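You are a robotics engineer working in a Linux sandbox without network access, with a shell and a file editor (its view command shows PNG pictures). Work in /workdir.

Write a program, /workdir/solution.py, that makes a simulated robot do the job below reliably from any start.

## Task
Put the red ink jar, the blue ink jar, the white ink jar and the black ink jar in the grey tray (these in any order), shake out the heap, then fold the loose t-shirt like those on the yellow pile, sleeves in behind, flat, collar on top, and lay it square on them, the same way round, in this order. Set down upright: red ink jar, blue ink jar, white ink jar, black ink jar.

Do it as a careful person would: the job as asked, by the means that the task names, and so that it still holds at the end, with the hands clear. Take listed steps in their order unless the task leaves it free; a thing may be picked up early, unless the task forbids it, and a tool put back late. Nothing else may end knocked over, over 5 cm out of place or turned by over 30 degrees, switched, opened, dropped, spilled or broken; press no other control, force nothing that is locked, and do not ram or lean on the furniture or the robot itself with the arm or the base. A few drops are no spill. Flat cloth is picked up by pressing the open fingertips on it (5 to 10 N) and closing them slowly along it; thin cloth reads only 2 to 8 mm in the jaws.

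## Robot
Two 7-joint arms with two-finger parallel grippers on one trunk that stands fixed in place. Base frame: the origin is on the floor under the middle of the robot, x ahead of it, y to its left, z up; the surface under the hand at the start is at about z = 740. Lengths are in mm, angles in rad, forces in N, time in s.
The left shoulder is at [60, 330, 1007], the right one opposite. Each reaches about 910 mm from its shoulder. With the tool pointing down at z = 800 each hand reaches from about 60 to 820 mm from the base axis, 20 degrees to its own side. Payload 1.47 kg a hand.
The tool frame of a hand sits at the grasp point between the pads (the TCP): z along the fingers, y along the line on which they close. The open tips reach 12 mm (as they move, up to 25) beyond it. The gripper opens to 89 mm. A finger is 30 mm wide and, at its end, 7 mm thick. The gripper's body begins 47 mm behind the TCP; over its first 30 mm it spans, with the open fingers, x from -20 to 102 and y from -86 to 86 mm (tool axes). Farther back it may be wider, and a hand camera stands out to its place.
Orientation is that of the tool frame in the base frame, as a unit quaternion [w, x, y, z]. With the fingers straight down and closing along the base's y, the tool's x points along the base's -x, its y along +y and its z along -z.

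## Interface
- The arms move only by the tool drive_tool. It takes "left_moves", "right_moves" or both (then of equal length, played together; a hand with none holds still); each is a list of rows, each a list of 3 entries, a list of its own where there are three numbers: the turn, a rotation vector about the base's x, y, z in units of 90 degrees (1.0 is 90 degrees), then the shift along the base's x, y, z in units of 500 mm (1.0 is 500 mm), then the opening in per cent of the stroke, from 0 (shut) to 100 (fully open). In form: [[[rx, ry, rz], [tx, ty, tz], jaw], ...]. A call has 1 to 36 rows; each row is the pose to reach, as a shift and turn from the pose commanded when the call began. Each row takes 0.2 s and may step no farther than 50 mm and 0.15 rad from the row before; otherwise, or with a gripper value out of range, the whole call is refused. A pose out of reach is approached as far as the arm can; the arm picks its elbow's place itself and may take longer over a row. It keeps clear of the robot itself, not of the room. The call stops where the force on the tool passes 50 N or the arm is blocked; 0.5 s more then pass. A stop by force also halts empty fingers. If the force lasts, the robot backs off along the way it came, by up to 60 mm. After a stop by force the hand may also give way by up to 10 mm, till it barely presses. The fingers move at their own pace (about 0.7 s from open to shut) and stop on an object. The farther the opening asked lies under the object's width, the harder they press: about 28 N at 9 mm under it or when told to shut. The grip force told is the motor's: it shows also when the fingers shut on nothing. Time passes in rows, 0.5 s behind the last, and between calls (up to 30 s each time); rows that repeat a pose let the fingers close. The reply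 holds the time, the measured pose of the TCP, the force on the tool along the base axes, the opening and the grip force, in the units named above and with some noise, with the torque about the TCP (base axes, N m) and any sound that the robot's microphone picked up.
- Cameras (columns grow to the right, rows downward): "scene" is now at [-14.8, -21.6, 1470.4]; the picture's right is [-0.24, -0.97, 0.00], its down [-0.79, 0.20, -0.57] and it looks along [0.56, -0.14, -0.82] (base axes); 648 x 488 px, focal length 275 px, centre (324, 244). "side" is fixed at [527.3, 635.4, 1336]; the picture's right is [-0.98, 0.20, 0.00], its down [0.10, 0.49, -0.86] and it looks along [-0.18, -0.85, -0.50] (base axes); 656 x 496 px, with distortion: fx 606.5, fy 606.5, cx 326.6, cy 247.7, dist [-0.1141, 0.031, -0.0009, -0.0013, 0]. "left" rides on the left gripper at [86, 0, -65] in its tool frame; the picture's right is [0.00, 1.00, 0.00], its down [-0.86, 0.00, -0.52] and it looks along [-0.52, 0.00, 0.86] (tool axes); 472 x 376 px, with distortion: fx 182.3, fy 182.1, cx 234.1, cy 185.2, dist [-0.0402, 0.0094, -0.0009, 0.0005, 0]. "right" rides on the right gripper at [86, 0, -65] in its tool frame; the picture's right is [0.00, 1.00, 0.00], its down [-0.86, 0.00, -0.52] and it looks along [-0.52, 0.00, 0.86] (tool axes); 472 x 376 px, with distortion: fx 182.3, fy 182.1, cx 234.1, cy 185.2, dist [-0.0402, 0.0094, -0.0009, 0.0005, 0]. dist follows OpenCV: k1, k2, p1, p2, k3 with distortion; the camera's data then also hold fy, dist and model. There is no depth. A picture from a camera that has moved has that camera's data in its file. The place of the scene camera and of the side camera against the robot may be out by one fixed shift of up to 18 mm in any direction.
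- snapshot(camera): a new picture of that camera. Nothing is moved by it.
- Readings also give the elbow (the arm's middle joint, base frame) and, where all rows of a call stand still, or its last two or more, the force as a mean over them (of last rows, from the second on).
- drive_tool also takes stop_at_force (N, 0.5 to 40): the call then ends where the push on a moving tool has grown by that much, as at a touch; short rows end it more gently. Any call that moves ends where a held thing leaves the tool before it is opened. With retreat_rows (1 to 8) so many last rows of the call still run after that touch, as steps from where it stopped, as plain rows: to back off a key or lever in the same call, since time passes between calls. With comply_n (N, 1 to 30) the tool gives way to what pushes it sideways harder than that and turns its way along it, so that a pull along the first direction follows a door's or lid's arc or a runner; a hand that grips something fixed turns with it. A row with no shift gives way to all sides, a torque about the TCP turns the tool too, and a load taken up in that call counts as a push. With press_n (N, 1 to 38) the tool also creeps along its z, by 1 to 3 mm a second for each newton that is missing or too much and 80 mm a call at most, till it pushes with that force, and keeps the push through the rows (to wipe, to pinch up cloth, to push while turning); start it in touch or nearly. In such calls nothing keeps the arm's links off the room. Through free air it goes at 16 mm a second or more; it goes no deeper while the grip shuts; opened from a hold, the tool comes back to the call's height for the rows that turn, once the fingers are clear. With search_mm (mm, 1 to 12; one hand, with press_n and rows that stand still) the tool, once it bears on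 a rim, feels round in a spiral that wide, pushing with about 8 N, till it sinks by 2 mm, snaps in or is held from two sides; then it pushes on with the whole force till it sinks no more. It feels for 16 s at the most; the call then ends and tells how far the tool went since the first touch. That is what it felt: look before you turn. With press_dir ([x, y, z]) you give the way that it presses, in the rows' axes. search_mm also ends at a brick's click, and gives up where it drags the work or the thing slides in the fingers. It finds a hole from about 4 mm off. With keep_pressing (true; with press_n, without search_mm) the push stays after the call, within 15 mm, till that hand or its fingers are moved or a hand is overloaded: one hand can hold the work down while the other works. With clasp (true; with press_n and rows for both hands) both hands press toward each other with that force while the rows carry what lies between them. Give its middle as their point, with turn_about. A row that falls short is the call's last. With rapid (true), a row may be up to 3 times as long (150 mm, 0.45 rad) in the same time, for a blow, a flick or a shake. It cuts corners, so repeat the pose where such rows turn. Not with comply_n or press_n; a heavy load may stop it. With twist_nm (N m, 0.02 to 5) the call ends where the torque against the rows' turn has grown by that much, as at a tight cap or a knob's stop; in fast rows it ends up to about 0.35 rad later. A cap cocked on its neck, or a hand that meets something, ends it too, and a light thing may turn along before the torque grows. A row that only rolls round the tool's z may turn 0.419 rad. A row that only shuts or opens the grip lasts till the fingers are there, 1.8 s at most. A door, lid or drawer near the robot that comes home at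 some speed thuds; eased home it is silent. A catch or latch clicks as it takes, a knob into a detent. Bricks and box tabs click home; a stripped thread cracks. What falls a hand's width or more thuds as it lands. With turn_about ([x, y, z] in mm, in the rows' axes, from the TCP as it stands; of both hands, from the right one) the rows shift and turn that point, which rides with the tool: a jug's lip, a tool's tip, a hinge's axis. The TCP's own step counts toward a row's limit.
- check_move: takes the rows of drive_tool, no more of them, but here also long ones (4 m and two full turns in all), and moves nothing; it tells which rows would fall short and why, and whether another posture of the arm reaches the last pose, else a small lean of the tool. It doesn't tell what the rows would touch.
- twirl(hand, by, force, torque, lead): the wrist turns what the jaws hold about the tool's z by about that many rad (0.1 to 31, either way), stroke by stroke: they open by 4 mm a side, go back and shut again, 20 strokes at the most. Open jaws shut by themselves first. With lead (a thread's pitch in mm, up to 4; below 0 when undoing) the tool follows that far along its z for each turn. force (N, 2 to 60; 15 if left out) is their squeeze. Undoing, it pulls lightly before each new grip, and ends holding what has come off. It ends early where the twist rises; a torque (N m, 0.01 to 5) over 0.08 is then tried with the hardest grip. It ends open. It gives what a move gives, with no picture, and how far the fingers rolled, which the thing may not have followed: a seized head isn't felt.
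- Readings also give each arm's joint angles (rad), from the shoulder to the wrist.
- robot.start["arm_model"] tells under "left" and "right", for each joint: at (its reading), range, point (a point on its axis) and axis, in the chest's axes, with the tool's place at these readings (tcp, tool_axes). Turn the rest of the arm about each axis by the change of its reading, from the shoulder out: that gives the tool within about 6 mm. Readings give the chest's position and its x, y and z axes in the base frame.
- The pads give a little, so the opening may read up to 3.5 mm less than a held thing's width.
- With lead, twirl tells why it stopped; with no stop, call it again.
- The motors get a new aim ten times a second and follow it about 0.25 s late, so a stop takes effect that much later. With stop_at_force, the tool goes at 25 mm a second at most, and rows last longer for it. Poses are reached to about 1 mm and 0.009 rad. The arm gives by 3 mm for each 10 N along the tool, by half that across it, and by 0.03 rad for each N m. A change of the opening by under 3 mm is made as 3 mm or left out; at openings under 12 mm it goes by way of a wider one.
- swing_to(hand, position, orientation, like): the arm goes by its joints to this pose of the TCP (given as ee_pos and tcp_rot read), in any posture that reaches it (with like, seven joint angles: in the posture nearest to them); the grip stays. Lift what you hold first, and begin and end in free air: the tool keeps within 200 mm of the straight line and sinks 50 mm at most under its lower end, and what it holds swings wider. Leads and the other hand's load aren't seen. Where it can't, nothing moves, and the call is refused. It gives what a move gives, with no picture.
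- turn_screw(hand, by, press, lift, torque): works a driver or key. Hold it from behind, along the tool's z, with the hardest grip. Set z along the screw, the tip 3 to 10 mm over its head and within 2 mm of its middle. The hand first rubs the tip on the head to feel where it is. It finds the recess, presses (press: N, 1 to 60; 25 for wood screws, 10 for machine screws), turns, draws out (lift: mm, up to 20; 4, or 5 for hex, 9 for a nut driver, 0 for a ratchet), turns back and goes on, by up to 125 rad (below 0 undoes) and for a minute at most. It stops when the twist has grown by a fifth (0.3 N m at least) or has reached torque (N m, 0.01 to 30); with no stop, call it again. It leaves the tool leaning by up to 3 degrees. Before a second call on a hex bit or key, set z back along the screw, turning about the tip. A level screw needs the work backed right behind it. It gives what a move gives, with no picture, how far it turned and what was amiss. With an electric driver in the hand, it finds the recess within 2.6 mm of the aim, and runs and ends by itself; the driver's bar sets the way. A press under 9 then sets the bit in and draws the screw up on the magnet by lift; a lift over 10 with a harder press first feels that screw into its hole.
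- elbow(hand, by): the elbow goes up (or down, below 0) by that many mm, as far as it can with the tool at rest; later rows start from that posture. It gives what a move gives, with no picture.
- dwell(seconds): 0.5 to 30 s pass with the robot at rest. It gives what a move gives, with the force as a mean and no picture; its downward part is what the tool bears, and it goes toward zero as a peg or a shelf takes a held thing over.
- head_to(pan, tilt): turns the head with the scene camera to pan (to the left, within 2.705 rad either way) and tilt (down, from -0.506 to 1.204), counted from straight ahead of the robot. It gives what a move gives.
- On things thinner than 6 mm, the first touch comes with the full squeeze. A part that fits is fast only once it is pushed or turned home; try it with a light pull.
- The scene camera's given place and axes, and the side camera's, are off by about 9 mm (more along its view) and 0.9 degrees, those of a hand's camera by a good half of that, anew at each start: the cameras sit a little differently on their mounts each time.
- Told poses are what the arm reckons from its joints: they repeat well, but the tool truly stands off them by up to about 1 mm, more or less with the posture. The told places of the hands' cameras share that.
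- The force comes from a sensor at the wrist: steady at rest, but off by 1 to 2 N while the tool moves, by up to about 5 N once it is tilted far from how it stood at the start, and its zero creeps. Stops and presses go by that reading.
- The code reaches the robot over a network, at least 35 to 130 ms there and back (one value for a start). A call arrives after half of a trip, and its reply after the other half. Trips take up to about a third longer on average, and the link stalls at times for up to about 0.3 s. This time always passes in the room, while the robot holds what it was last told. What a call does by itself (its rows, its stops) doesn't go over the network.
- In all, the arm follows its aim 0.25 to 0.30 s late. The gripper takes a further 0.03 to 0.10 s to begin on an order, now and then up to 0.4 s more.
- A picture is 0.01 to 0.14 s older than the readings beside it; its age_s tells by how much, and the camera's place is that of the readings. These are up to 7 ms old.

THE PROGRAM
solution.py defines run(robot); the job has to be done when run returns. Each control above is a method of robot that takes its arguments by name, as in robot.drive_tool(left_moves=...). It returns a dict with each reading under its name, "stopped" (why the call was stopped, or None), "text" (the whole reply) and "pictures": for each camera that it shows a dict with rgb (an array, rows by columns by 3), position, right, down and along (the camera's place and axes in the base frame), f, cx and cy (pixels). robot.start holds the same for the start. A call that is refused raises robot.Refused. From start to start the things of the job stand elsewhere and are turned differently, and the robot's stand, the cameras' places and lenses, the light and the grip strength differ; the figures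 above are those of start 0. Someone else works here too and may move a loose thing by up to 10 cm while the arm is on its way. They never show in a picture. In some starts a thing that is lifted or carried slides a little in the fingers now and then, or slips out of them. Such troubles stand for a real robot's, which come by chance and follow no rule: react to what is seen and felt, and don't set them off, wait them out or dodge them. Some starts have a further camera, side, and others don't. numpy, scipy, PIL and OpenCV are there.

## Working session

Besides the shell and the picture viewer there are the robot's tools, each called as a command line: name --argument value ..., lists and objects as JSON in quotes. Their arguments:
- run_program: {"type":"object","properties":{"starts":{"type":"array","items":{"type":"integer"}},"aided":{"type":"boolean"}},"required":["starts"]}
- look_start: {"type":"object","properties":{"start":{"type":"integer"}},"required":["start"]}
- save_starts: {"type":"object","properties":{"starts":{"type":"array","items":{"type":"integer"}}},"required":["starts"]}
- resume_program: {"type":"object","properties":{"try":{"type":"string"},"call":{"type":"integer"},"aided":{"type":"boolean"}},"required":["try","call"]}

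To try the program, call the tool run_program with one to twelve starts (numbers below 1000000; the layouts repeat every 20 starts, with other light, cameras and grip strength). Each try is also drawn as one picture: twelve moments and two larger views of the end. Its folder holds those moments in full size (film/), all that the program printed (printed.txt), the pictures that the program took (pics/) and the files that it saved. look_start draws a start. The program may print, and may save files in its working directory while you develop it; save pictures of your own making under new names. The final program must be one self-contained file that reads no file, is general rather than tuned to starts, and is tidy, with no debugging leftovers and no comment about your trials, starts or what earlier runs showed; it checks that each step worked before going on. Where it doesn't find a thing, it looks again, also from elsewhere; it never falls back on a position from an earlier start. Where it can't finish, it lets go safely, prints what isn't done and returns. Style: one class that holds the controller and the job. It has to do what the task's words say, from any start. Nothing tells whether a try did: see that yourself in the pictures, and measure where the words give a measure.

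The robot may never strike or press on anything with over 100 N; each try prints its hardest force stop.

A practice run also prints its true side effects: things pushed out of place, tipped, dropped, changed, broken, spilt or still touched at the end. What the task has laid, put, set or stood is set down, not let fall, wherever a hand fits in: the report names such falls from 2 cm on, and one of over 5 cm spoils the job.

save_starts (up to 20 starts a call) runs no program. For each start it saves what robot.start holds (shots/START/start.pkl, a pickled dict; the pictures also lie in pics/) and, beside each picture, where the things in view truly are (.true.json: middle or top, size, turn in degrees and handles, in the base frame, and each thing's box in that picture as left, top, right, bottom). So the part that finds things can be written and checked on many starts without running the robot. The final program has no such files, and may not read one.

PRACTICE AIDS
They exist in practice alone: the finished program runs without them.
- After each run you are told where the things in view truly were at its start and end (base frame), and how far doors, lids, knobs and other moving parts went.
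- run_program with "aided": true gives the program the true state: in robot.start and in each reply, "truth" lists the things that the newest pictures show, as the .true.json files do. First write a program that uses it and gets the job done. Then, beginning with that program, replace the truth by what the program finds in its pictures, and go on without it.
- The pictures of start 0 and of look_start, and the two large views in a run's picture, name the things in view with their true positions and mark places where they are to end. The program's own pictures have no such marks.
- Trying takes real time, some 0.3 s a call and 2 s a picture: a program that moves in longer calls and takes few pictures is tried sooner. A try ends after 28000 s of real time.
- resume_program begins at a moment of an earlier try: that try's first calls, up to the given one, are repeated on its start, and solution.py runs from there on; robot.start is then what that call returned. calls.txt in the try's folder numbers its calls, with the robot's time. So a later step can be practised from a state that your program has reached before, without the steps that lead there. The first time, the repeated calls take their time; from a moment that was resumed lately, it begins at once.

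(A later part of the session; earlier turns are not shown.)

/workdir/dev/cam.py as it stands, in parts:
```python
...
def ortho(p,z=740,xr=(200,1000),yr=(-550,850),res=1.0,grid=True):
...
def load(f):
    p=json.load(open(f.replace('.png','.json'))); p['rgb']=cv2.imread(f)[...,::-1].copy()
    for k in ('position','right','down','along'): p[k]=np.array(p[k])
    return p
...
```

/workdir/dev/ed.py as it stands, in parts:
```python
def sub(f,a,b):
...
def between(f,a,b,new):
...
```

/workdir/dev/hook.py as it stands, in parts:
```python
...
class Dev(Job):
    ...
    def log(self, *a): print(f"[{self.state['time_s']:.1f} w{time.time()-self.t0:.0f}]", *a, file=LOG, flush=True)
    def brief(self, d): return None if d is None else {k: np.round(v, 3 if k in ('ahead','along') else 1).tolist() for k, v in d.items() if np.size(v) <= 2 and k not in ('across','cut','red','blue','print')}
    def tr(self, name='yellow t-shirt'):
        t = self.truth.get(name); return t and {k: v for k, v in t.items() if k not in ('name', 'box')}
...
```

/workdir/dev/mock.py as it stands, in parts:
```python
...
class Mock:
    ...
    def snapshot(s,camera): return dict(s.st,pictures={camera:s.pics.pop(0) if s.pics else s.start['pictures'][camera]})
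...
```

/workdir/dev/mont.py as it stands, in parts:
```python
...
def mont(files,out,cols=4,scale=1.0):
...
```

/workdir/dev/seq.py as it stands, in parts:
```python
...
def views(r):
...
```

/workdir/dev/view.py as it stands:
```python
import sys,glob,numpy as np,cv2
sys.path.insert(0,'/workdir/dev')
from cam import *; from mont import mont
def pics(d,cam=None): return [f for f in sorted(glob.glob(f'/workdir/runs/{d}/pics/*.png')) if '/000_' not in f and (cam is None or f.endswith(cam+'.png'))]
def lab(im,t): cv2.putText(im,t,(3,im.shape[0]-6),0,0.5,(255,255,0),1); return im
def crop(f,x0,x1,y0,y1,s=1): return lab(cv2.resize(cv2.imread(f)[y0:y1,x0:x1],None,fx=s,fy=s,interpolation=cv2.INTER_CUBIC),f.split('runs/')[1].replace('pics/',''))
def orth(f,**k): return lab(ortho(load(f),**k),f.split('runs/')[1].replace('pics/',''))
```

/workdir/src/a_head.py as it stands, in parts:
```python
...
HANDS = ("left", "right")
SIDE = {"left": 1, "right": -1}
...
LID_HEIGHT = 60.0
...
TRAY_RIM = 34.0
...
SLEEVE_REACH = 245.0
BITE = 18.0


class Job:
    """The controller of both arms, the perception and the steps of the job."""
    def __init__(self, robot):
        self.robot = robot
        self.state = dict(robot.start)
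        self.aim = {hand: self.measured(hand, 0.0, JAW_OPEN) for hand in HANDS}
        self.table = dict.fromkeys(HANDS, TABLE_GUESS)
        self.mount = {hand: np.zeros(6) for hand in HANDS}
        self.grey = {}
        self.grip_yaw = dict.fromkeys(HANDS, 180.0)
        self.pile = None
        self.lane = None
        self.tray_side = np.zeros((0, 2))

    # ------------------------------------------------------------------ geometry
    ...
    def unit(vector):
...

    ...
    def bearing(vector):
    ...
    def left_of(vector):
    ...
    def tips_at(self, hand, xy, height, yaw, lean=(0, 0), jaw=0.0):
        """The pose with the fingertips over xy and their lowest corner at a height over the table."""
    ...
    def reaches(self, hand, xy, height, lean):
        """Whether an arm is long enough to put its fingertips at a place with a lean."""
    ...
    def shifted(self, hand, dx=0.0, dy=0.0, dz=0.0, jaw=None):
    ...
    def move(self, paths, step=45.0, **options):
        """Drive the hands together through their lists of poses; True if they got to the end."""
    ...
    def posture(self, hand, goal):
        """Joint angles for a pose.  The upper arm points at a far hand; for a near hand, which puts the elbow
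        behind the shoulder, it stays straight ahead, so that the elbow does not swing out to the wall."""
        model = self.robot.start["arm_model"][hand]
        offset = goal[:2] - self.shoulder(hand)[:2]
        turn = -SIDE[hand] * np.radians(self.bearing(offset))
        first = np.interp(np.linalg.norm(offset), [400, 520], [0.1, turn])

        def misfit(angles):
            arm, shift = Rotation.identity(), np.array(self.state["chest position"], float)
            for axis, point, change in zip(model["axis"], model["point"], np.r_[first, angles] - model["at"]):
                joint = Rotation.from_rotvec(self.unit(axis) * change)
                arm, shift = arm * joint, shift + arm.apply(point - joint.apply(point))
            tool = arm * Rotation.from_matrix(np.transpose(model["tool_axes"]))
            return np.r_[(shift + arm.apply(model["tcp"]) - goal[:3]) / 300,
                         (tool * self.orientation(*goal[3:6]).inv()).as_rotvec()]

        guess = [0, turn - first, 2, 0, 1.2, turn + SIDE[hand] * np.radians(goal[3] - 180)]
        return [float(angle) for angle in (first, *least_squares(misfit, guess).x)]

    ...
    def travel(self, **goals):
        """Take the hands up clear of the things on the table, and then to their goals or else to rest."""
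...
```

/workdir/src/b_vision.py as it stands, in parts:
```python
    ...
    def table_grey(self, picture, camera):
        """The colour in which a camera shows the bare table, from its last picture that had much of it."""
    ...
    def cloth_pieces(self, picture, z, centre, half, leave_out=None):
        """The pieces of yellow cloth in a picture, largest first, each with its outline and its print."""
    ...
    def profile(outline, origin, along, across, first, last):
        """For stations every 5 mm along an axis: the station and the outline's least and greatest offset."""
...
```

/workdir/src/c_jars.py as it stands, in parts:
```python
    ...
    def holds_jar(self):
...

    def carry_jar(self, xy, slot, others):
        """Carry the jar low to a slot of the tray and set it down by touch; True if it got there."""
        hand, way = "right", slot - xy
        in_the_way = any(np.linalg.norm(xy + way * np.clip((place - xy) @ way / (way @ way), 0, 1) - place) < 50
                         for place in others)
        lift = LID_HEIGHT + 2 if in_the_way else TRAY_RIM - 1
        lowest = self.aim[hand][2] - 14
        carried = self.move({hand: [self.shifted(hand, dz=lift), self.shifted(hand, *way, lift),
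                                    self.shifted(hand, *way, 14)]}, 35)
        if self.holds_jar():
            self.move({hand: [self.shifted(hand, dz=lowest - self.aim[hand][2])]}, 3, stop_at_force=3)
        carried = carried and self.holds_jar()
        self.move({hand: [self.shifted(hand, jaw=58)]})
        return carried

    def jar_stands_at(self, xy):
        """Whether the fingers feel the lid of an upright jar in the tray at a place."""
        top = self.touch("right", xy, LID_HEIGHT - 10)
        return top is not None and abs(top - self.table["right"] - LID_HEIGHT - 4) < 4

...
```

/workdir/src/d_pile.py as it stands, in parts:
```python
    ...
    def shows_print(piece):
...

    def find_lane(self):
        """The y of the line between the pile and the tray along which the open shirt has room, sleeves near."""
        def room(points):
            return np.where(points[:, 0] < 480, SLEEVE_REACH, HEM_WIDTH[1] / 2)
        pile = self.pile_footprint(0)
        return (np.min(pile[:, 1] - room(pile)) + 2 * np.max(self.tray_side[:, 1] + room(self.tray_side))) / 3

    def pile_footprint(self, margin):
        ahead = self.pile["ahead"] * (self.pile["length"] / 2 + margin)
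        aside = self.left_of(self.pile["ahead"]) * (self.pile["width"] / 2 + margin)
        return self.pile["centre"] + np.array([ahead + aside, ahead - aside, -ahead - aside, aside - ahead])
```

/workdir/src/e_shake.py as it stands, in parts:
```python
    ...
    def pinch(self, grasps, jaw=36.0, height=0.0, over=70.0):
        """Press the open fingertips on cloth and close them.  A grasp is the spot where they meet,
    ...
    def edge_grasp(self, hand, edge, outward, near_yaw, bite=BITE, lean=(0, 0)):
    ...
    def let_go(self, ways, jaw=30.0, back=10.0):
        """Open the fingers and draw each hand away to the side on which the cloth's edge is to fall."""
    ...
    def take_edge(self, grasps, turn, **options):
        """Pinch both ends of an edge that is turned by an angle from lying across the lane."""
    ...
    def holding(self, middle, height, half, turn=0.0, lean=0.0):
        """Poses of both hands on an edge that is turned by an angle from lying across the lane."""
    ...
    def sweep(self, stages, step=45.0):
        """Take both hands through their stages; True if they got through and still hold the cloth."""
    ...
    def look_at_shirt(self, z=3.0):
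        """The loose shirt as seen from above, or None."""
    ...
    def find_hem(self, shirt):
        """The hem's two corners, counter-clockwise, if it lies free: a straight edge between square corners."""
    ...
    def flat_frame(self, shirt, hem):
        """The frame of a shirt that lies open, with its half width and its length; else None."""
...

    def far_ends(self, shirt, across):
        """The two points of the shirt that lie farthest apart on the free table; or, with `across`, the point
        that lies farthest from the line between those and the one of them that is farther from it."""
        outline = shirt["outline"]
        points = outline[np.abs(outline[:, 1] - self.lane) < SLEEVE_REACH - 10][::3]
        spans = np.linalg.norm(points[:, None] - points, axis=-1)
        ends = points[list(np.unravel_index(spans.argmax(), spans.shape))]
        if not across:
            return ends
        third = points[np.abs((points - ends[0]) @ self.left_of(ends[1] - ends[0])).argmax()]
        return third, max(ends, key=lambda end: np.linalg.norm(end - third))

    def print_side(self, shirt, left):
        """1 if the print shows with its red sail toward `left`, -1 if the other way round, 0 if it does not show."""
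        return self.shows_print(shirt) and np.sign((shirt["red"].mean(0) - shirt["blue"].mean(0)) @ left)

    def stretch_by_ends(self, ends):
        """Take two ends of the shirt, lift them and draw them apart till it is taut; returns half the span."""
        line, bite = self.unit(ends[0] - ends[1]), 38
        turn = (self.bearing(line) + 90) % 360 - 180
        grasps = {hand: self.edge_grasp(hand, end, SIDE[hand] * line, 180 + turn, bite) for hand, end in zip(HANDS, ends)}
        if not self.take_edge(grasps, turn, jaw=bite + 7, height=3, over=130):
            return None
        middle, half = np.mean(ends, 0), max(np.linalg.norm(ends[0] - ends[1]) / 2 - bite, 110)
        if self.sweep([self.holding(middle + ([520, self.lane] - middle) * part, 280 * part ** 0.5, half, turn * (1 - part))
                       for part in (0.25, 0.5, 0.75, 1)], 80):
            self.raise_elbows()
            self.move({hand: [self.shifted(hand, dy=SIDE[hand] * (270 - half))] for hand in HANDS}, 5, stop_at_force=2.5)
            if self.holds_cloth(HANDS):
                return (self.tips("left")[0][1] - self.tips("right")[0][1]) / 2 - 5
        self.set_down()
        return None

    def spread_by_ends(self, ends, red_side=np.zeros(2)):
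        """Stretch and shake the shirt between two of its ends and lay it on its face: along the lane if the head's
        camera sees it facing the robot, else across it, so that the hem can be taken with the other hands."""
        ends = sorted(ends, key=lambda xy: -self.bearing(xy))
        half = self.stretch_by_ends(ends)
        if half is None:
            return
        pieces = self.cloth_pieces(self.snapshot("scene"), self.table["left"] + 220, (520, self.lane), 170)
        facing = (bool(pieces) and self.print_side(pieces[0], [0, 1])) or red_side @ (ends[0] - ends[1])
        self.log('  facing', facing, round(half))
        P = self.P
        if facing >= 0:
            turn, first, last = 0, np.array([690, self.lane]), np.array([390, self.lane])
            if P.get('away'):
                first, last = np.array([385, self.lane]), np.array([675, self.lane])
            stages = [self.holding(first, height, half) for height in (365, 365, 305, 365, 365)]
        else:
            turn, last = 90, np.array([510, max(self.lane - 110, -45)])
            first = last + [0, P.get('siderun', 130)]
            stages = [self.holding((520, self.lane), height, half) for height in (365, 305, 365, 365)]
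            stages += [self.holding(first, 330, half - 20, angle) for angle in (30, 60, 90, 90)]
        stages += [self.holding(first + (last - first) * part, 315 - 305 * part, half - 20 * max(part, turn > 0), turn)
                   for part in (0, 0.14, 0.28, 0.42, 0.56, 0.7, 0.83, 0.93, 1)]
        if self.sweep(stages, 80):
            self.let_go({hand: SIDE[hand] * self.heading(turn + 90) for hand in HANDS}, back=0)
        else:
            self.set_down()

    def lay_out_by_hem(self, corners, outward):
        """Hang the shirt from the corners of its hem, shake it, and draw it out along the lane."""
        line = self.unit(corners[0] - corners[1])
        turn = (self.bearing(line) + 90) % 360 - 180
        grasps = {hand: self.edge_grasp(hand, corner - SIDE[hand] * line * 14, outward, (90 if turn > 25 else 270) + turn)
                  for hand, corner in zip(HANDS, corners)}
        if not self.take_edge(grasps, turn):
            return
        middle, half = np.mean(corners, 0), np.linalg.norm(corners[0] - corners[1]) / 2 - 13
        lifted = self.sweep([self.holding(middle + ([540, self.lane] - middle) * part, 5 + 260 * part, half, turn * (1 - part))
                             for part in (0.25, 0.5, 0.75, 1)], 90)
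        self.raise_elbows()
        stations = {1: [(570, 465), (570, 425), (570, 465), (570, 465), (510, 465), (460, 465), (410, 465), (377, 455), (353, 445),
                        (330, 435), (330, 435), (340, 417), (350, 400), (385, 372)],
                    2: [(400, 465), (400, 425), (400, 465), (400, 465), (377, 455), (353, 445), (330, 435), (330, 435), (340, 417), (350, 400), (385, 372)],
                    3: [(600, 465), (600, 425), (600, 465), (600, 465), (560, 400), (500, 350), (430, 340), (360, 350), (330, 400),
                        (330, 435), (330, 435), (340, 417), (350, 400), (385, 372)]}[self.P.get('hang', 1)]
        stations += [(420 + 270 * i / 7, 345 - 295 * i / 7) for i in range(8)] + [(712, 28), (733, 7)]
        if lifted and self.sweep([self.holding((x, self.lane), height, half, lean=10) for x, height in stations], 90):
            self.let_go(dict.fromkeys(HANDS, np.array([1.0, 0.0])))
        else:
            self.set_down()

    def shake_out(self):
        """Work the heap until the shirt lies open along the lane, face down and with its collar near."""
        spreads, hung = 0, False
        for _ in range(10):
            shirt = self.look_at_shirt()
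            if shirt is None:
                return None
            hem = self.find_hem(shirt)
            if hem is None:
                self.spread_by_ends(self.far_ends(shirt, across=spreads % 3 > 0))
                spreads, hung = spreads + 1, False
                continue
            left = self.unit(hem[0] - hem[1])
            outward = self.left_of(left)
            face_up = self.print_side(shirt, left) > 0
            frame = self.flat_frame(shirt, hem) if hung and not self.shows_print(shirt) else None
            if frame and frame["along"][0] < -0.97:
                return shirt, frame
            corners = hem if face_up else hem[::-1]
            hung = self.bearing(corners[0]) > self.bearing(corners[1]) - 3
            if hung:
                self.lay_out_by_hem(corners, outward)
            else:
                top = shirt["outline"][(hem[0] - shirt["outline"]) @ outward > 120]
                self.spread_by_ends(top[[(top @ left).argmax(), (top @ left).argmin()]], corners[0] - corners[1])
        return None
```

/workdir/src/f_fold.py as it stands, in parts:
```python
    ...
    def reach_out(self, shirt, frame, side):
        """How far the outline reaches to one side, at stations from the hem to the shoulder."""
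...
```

View /tmp/a.png

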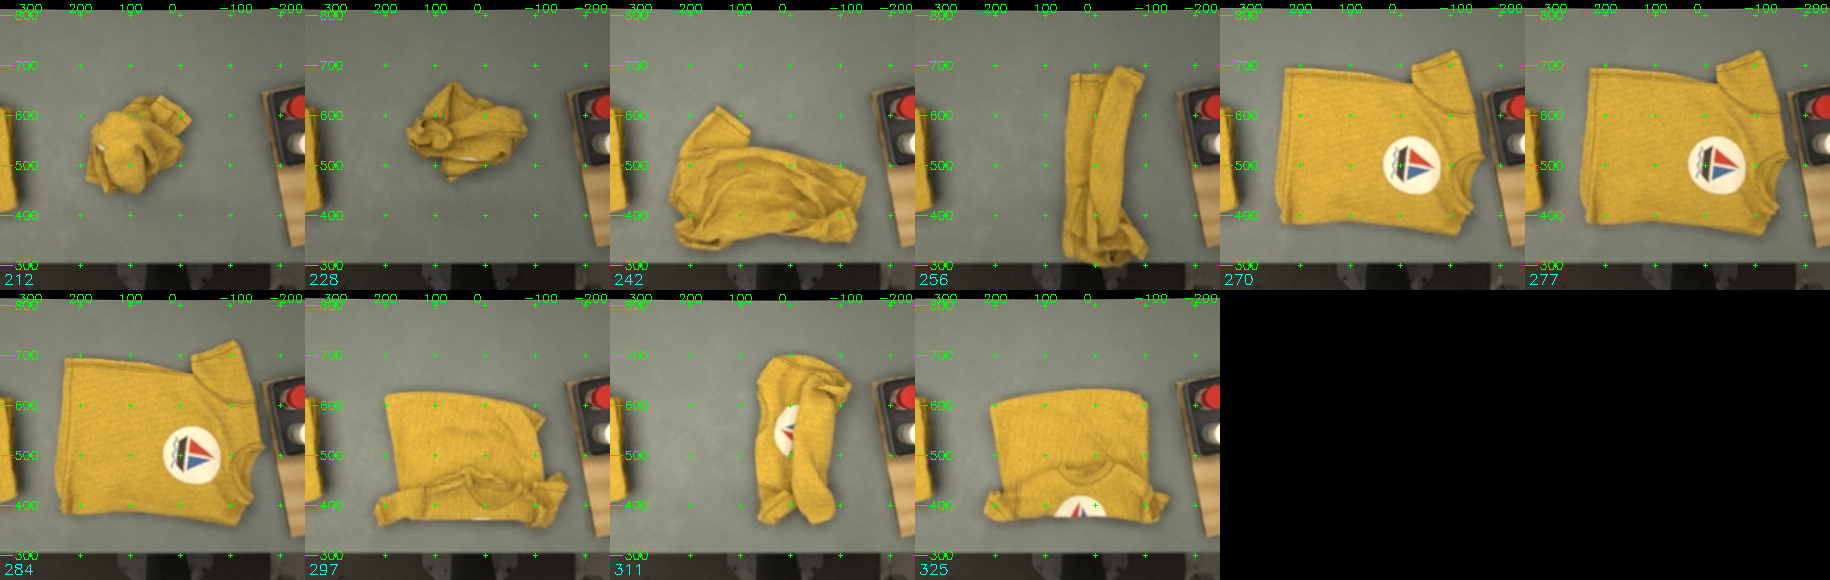

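```bash
cd /workdir; mkdir -p old/src012; cp src/* old/src012/; python - <<'E'
import sys; sys.path.insert(0,'dev')
from ed import *
sub('src/a_head.py','[400, 520], [0.1, turn])','[400, 520], [min(turn, 0.08), turn])')
sub('src/a_head.py','''        self.lane = None
''','''        self.lane = None
        self.lane_edges = None
''')
between('src/c_jars.py','    def carry_jar','    def jar_stands_at','''    def carry_jar(self, xy, slot, others):
        """Carry the jar low to a slot of the tray, or back if it is held up, and set it down by touch;
        True if it got there."""
        hand, way = "right", slot - xy
        in_the_way = any(np.linalg.norm(xy + way * np.clip((place - xy) @ way / (way @ way), 0, 1) - place) < 50
                         for place in others)
        lift = LID_HEIGHT + 2 if in_the_way else TRAY_RIM - 1
        lowest = self.aim[hand][2] - 14
        start, up, over, end = (self.shifted(hand, *way * part, dz) for part, dz in ((0, 14), (0, lift), (1, lift), (1, 14)))
        carried = self.move({hand: [up, over, end]}, 35)
        if not carried and self.holds_jar():
            self.move({hand: [self.shifted(hand, dz=up[2] - self.aim[hand][2]), up, start]}, 35)
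        if self.holds_jar():
            self.move({hand: [self.shifted(hand, dz=lowest - self.aim[hand][2])]}, 3, stop_at_force=3)
        carried = carried and self.holds_jar()
        self.move({hand: [self.shifted(hand, jaw=58)]})
        return carried

''')
between('src/d_pile.py','    def find_lane','    def pile_footprint','''    def find_lane(self):
        """The free strip of table between the tray and the pile, as the y of its edges and of its middle line."""
        self.lane_edges = (self.tray_side[self.tray_side[:, 0] < 520, 1].max(), self.pile_footprint(0)[:, 1].min())
        self.lane = max(np.mean(self.lane_edges), 48)

''')
# ---- shake
between('src/e_shake.py','    def far_ends','    def print_side','''    def end_grasps(self, ends):
        """Grasps at two ends of the shirt, the left one first, and the turn of the line between them."""
        line = self.unit(ends[0] - ends[1])
        turn = (self.bearing(line) + 90) % 360 - 180
        return {hand: self.edge_grasp(hand, end, SIDE[hand] * line, 180 + turn, END_BITE) for hand, end in zip(HANDS, ends)}, turn

    def best_ends(self, points, scores):
        """Of all pairs of points, the best scored one that lies in the lane and that the hands reach."""
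        inside = np.abs(points[:, 1] - self.lane) < np.ptp(self.lane_edges) / 2 - 25
        bearings = self.bearing(points.T)
        scores = scores * (inside[:, None] & inside & (bearings[:, None] > bearings))
        for pair in np.argsort(-scores, axis=None)[:(scores > 0).sum():1]:
            ends = points[list(np.unravel_index(pair, scores.shape))]
            if all(self.reaches(hand, end, 0, grasp[2]) for (hand, grasp), end in zip(self.end_grasps(ends)[0].items(), ends)):
                return ends
        return None

    def far_ends(self, points, across=False):
        """The two points of an outline that lie farthest apart; or, with `across`, the point that lies farthest
        from the line between those and the one of them that is farther from it."""
        points = points[::4]
        spans = np.linalg.norm(points[:, None] - points, axis=-1)
        ends = self.best_ends(points, spans)
        if ends is None or not across:
            return ends
        third = points[np.abs((points - ends[0]) @ self.left_of(ends[1] - ends[0])).argmax()]
        wanted = sorted([third, max(ends, key=lambda end: np.linalg.norm(end - third))], key=lambda xy: -self.bearing(xy))
        left, right = (np.linalg.norm(points - xy, axis=1) for xy in wanted)
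        return self.best_ends(points, (spans > 200) / (1 + left[:, None] + right))

''')
sub('src/e_shake.py','[:(scores > 0).sum():1]','[:(scores > 0).sum()]')
between('src/e_shake.py','        line, bite = self.unit(ends[0] - ends[1]), 38','        if self.sweep([self.holding(middle + ([520','''        if not self.take_edge(*self.end_grasps(ends), jaw=END_BITE + 7, height=3, over=130):
            return None
        turn = self.end_grasps(ends)[1]
        middle, half = np.mean(ends, 0), max(np.linalg.norm(ends[0] - ends[1]) / 2 - END_BITE, 110)
''')
sub('src/e_shake.py','''        if not self.take_edge(*self.end_grasps(ends), jaw=END_BITE + 7, height=3, over=130):
            return None
        turn = self.end_grasps(ends)[1]
''','''        grasps, turn = self.end_grasps(ends)
        if not self.take_edge(grasps, turn, jaw=END_BITE + 7, height=3, over=130):
            return None
''')
sub('src/a_head.py','BITE = 18.0\n','BITE = 18.0\nEND_BITE = 38.0\n')
sub('src/e_shake.py','''        ends = sorted(ends, key=lambda xy: -self.bearing(xy))
        half = self.stretch_by_ends(ends)
''','''        half = None if ends is None else self.stretch_by_ends(ends)
''')
sub('src/e_shake.py','''        P = self.P
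        if facing >= 0:
            turn, first, last = 0, np.array([690, self.lane]), np.array([390, self.lane])
            if P.get('away'):
                first, last = np.array([385, self.lane]), np.array([675, self.lane])
''','''        if facing >= 0:
            turn, first, last = 0, np.array([690, self.lane]), np.array([390, self.lane])
''')
sub('src/e_shake.py',"first = last + [0, P.get('siderun', 130)]","first = last + [0, 130]")
sub('src/e_shake.py','def lay_out_by_hem(self, corners, outward):','def lay_out_by_hem(self, corners, outward, inset):')
sub('src/e_shake.py','corner - SIDE[hand] * line * 14,','corner - SIDE[hand] * line * inset,')
sub('src/e_shake.py','np.linalg.norm(corners[0] - corners[1]) / 2 - 13','np.linalg.norm(corners[0] - corners[1]) / 2 - inset + 1')
between('src/e_shake.py','        stations = {1:','        stations += [(420','''        stations = [(400, 465), (400, 425), (400, 465), (400, 465), (377, 455), (353, 445), (330, 435), (330, 435),
                    (340, 417), (350, 400), (385, 372)]
''')
between('src/e_shake.py','    def shake_out',None,'''    def top_grasps(self, shirt, frame, offset, bite):
        """Grasps at the edge that has the collar, an offset to both sides of the middle."""
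        grasps = {}
        for hand in HANDS:
            across = SIDE[hand] * offset
            ends = self.profile(shirt["outline"], frame["origin"], frame["across"], frame["along"], across - 10, across + 10)
            edge = self.place(frame, across, np.median(ends[2]))
            grasps[hand] = self.edge_grasp(hand, edge, frame["along"], 180 + 90 * SIDE[hand], bite)
        return grasps

    def free_sleeves(self, shirt, frame):
        """Peel the shoulders off the table, so that the sleeves swing out from under them, and lay them back."""
        P = self.P
        grasps = self.top_grasps(shirt, frame, P.get('fu', 155), 22)
        self.travel()
        if not self.pinch(grasps, jaw=40):
            return
        lift, lag = P.get('fl', 200), P.get('lag', 0)
        up = [(lift * part, lift * part) for part in (0.25, 0.5, 0.75, 1)]
        shake = {0: [], 1: [(lift, lift - 45), (lift, lift)] * 2, 2: [(lift + 50, lift - 15), (lift - 15, lift), (lift + 50, lift - 15)]}[P.get('fj', 0)]
        down = [(lift * part + lag * np.sin(np.pi * part * 0.8), lift * part + 6 * (1 - part)) for part in np.arange(8, -1, -1) / 8]
        def path(stages):
            return {hand: [self.tips_at(hand, spot - frame["along"] * back, height, yaw, lean) for back, height in stages]
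                    for hand, (spot, yaw, lean, _) in grasps.items()}
        if self.move(path(up + shake + down[:1] * 2), 75):
            if P.get('peek'): self.snapshot('scene')
            self.move(path(down[1:]))
        self.let_go(dict.fromkeys(HANDS, frame["along"]))

    def shake_out(self):
        """Work the heap until the shirt lies open along the lane, face down, its collar near and its sleeves out.
        Returns the shirt and its frame, or None."""
        spreads = hangs = peels = 0
        for _ in range(16):
            shirt = self.look_at_shirt()
            if shirt is None:
                return None
            hem = self.find_hem(shirt)
            frame = self.flat_frame(shirt, hem) if hem and hangs and not self.shows_print(shirt) else None
            if frame and frame["along"][0] < -0.97 and abs(frame["origin"][1] - self.lane) < 25:
                sleeves = [self.reach_out(shirt, frame, side)[1].max() for side in (-1, 1)]
                self.log('  sleeves', peels, np.round(sleeves), self.brief(frame), self.tr())
                if min(sleeves) > 226 or peels == self.P.get('peels', 1):
                    return shirt, frame
                self.free_sleeves(shirt, frame)
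                peels += 1
            elif hem is None or hangs == 3:
                self.spread_by_ends(self.far_ends(shirt["outline"], across=spreads % 3 > 0))
                spreads, hangs = spreads + 1, 0
            else:
                left = self.unit(hem[0] - hem[1])
                outward = self.left_of(left)
                corners = hem if self.print_side(shirt, left) > 0 else hem[::-1]
                if self.bearing(corners[0]) > self.bearing(corners[1]) - 3:
                    self.lay_out_by_hem(corners, outward, inset=(14, 45, 14)[hangs])
                    hangs += 1
                else:
                    top = shirt["outline"][(hem[0] - shirt["outline"]) @ outward > 120]
                    self.spread_by_ends(self.far_ends(top), corners[0] - corners[1])
                    hangs = 0
        return None
''')
E
sh dev/build.sh
cat > dev/t_hem.py <<'E'
import sys; sys.path.insert(0,'/workdir/dev')
from mock import *
from seq import views
import pickle,re,ast
def shirts(runs):
    out=[]
    for r in runs:
        t=open(f'/workdir/runs/{r}/log.txt').read(); m=re.findall(r"\] pile .*?(\{'area.*?\})",t)
        if not m: continue
        J=solution.Job(Mock(0)); J.pile={k:np.array(v) for k,v in ast.literal_eval(m[-1]).items()}
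        for f in views(r):
            p=P(load(f)); p['rgb']=p['rgb'] if 'rgb' in p else None; p['grey']=J.table_grey(p,'left')
            ps=J.cloth_pieces(p,743,(550,60),420,J.pile_footprint(12))
            if ps: out.append((f,ps[0]))
    return out
if __name__=='__main__':
    runs=[d.split('/')[-1] for a in sys.argv[1:] for d in sorted(glob.glob(f'/workdir/runs/{a}_start*'))]
    S=shirts(runs); pickle.dump(S,open('/tmp/shirts.pkl','wb')); print(len(S))
E
cat dev/cam.py dev/t1.py | head -60; python dev/t_hem.py 009 010 011 012
```

```text
import numpy as np, cv2, pickle, json
def project(p,P):
    P=np.asarray(P,float); d=P-np.asarray(p['position'])
    z=d@np.asarray(p['along']); z=np.where(z>1,z,np.nan)
    x=d@np.asarray(p['right'])/z; y=d@np.asarray(p['down'])/z
    if 'dist' in p:
        k1,k2,p1,p2,k3=p['dist']; r2=x*x+y*y; k=1+k1*r2+k2*r2**2+k3*r2**3
        x,y=x*k+2*p1*x*y+p2*(r2+2*x*x), y*k+p1*(r2+2*y*y)+2*p2*x*y
    return np.stack([p['f']*x+p['cx'],p.get('fy',p['f'])*y+p['cy']],-1)
def ortho(p,z=740,xr=(200,1000),yr=(-550,850),res=1.0,grid=True):
    xs=np.arange(xr[1],xr[0],-res); ys=np.arange(yr[1],yr[0],-res)
    X,Y=np.meshgrid(xs,ys,indexing='ij')
    uv=np.nan_to_num(project(p,np.stack([X,Y,np.full_like(X,z)],-1)),nan=-99).astype(np.float32)
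    im=cv2.remap(np.ascontiguousarray(p['rgb'][...,::-1]),uv[...,0],uv[...,1],cv2.INTER_CUBIC)
    if grid:
        for x in range(int(np.ceil(xr[0]/100))*100,int(xr[1]),100):
            r=int((xr[1]-x)/res); cv2.line(im,(0,r),(12,r),(0,255,0),1); cv2.putText(im,str(x),(14,r+4),0,0.4,(0,255,0),1)
            for y in range(int(np.ceil(yr[0]/100))*100,int(yr[1]),100):
                c=int((yr[1]-y)/res); cv2.drawMarker(im,(c,r),(0,255,0),cv2.MARKER_CROSS,5,1)
        for y in range(int(np.ceil(yr[0]/100))*100,int(yr[1]),100):
            c=int((yr[1]-y)/res); cv2.putText(im,str(y),(c-12,12),0,0.4,(0,255,0),1)
    return im
def load(f):
    p=json.load(open(f.replace('.png','.json'))); p['rgb']=cv2.imread(f)[...,::-1].copy()
    for k in ('position','right','down','along'): p[k]=np.array(p[k])
    return p
def start(s): return pickle.load(open(f'/workdir/shots/{s}/start.pkl','rb'))
def true(s,cam='scene'):
    t=json.load(open(f'/workdir/shots/{s}/pics/000_{cam}.true.json'))
    return {x['name']:x for x in (t if isinstance(t,list) else t['things'])}
import sys; sys.path.insert(0,'/workdir/dev')
from mock import *
np.set_printoptions(suppress=True,precision=2,linewidth=200)
J=solution.Job(Mock(0)); J.log=lambda *a:None
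def pic(f,hand='right'):
    p=load('/workdir/'+f); p=P(p)
    ax=np.array([p['right'],p['down'],p['along']])
    T=np.array([[0,1,0],[-.857,0,-.515],[-.515,0,.857]]); R=ax.T@T
    u,_,v=np.linalg.svd(R); R=u@v
    x,y,z,w=Rot.from_matrix(R).as_quat()
    J.state[hand+'_tcp_rot']=[w,x,y,z]; J.state[hand+'_ee_pos']=p['position']-R@[86,0,-65]; J.state[hand+'_opening']=89
    J.mask_gripper(p,hand); p["grey"]=J.table_grey(p,hand); return p
if __name__=='__main__':
    import glob
    for s in (0,1,3,14,18,19):
        for f in sorted(glob.glob(f'/workdir/runs/011_start{s}/pics/*right.png'))[6:16]:
            p=pic(f[9:])
            if p['position'][2]>950: continue
            c=p['position'][:2]
            rgb,v,xy=J.top_view(p,799,c,70)
            print(s,f[-13:],c.round(),rgb[47,47],{k:(x-c).round(1) for k,x in J.find_lids(p,c,70).items()})
381
```

```bash
cd /workdir; cat > dev/t_hem2.py <<'E'
import sys; sys.path.insert(0,'/workdir/dev')
from mock import *
import pickle
S=pickle.load(open('/tmp/shirts.pkl','rb')); J=solution.Job(Mock(0))
def draw(f,s,hems,res=3.4):
    xr=(250,830); yr=(-250,360); im=ortho(load(f),xr=xr,yr=yr,res=res,grid=False)
    for h,c in zip(hems,((0,0,255),(255,0,0))):
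        if h is not None:
            q=[(int((yr[1]-p[1])/res),int((xr[1]-p[0])/res)) for p in h]; cv2.line(im,*q,c,2 if c[2] else 1)
    h=[h for h in hems if h is not None]
    cv2.putText(im,f.split('/')[-3].replace('start','')+' '+f.split('/')[-1][:3]+(' %d'%np.linalg.norm(h[-1][0]-h[-1][1]) if h else ''),(2,12),0,0.4,(255,255,0),1)
    return im
if __name__=='__main__':
    ims=[]; L=[]
    for f,s in S:
        if s['area']<50000: continue
        h=J.find_hem(s)
        if h is not None: L.append(np.linalg.norm(h[0]-h[1]))
        box=cv2.minAreaRect(np.float32(s['outline']))[1]
        if min(box)<290 : continue
        if h is None and abs(min(box)-300)<25 and max(box)>400 and s['area']>95000: continue
        if h is None or not 305<L[-1]<328: ims.append(draw(f,s,[h]))
    print(np.histogram(L,np.arange(280,355,5)),len(ims)); mont(ims[:66],'/tmp/a.png',11)
E
python dev/t_hem2.py
```

```text
(array([ 1,  2,  8, 21, 33, 31,  9, 12,  2,  1,  0,  1,  1,  1]), array([280, 285, 290, 295, 300, 305, 310, 315, 320, 325, 330, 335, 340,
       345, 350])) 51
```

View /tmp/a.png

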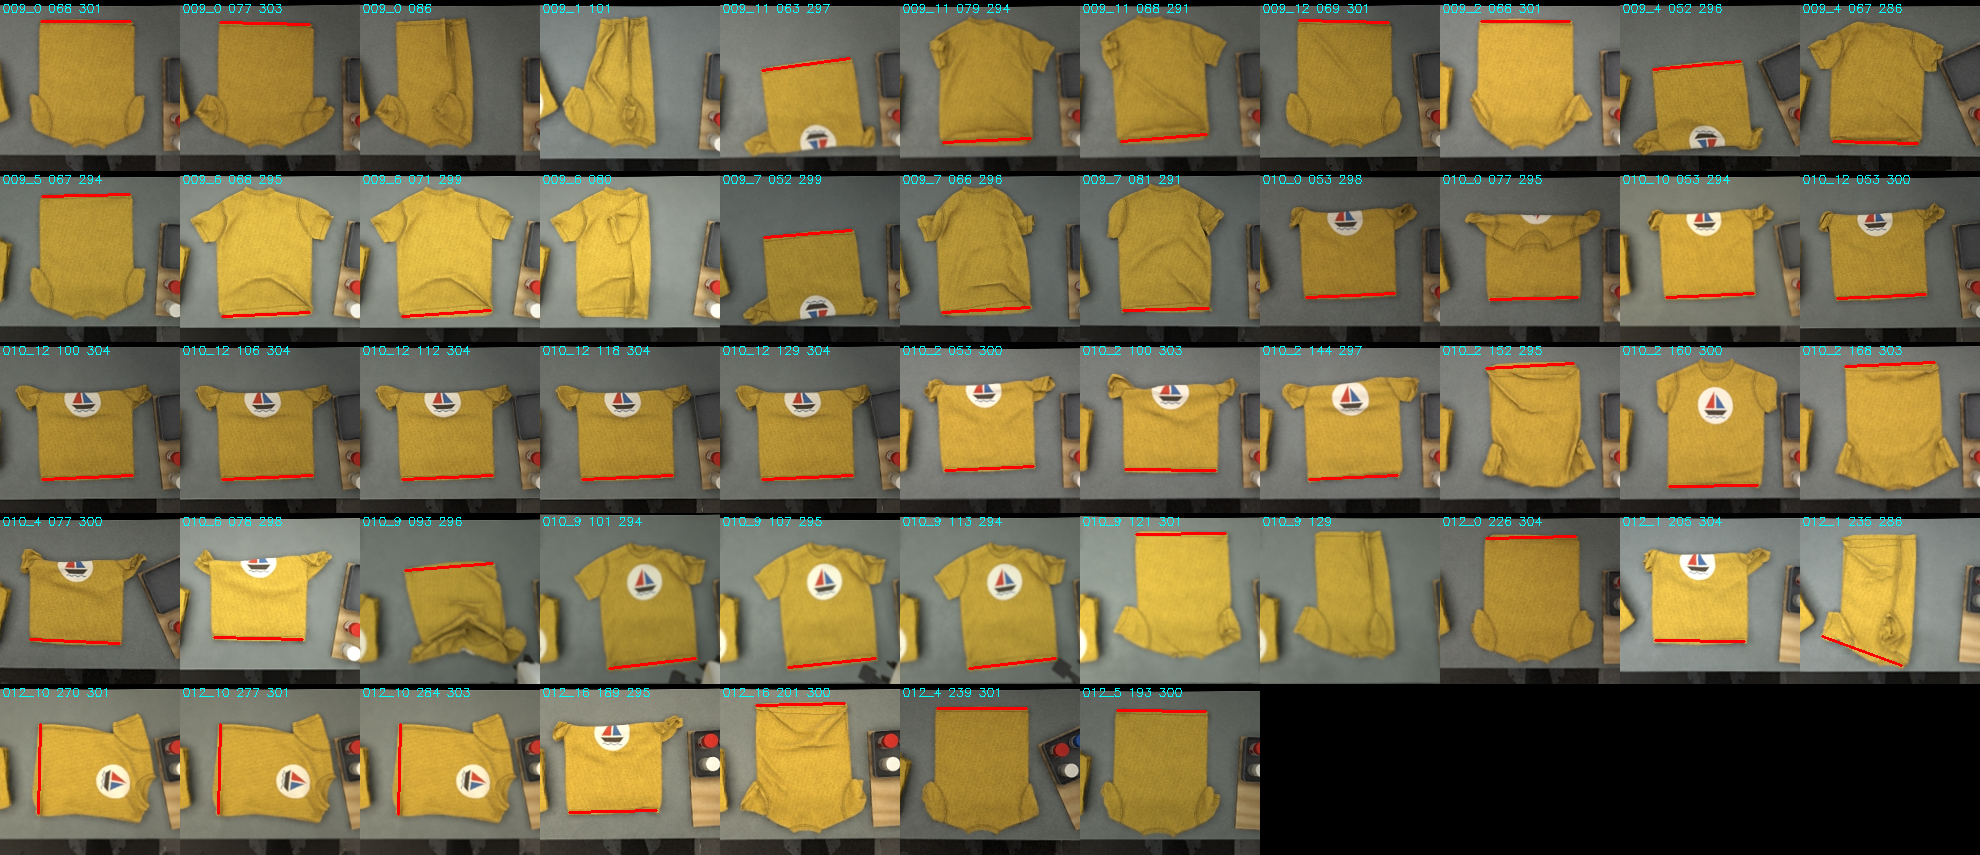

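```bash
cd /workdir; cat > /tmp/h.py <<'E'
import sys; sys.path.insert(0,'/workdir/dev')
from t_hem2 import *
def find(self,shirt,th=140,lo=265,hi=335):
    outline=shirt['outline']
    before = np.roll(outline, 24, 0) - outline
    after = np.roll(outline, -24, 0) - outline
    angle = (self.bearing(before.T) - self.bearing(after.T)) % 360
    sharpest = np.min([np.roll(angle, shift) for shift in range(-14, 15)], 0)
    corners=np.flatnonzero((angle == sharpest) & (angle < th))
    best, hem = 1.0, None
    for first in corners:
        rolled = np.roll(outline, -first, 0)
        for last in (corners - first) % len(outline):
            chord = rolled[last] - rolled[0]
            if not lo < np.linalg.norm(chord) < hi: continue
            inward = self.left_of(self.unit(chord))
            bow = np.abs((rolled[:last] - rolled[0]) @ inward).max()
            ends=np.roll(rolled,-last,0)
            sides = (rolled[-55] - rolled[-10], ends[55]-ends[10])
            skew = max(np.degrees(np.arccos(np.clip(self.unit(side) @ inward, -1, 1))) for side in sides)
            width=np.linalg.norm(ends[40]-rolled[-40])
            sc=max(bow / 34, skew / 35,abs(width-310)/35)
            if sc < best: best, hem = sc, (rolled[0], rolled[last])
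    return hem
ims=[]
for f,s in S:
    a=J.find_hem(s); b=find(J,s)
    if (a is None)!=(b is None) or (a is not None and np.abs(np.array(a)-b).max()>5): ims.append(draw(f,s,[a,b],2.6))
print(len(ims)); mont(ims[:40],'/tmp/a.png',8)
E
python /tmp/h.py
```

```text
32
```

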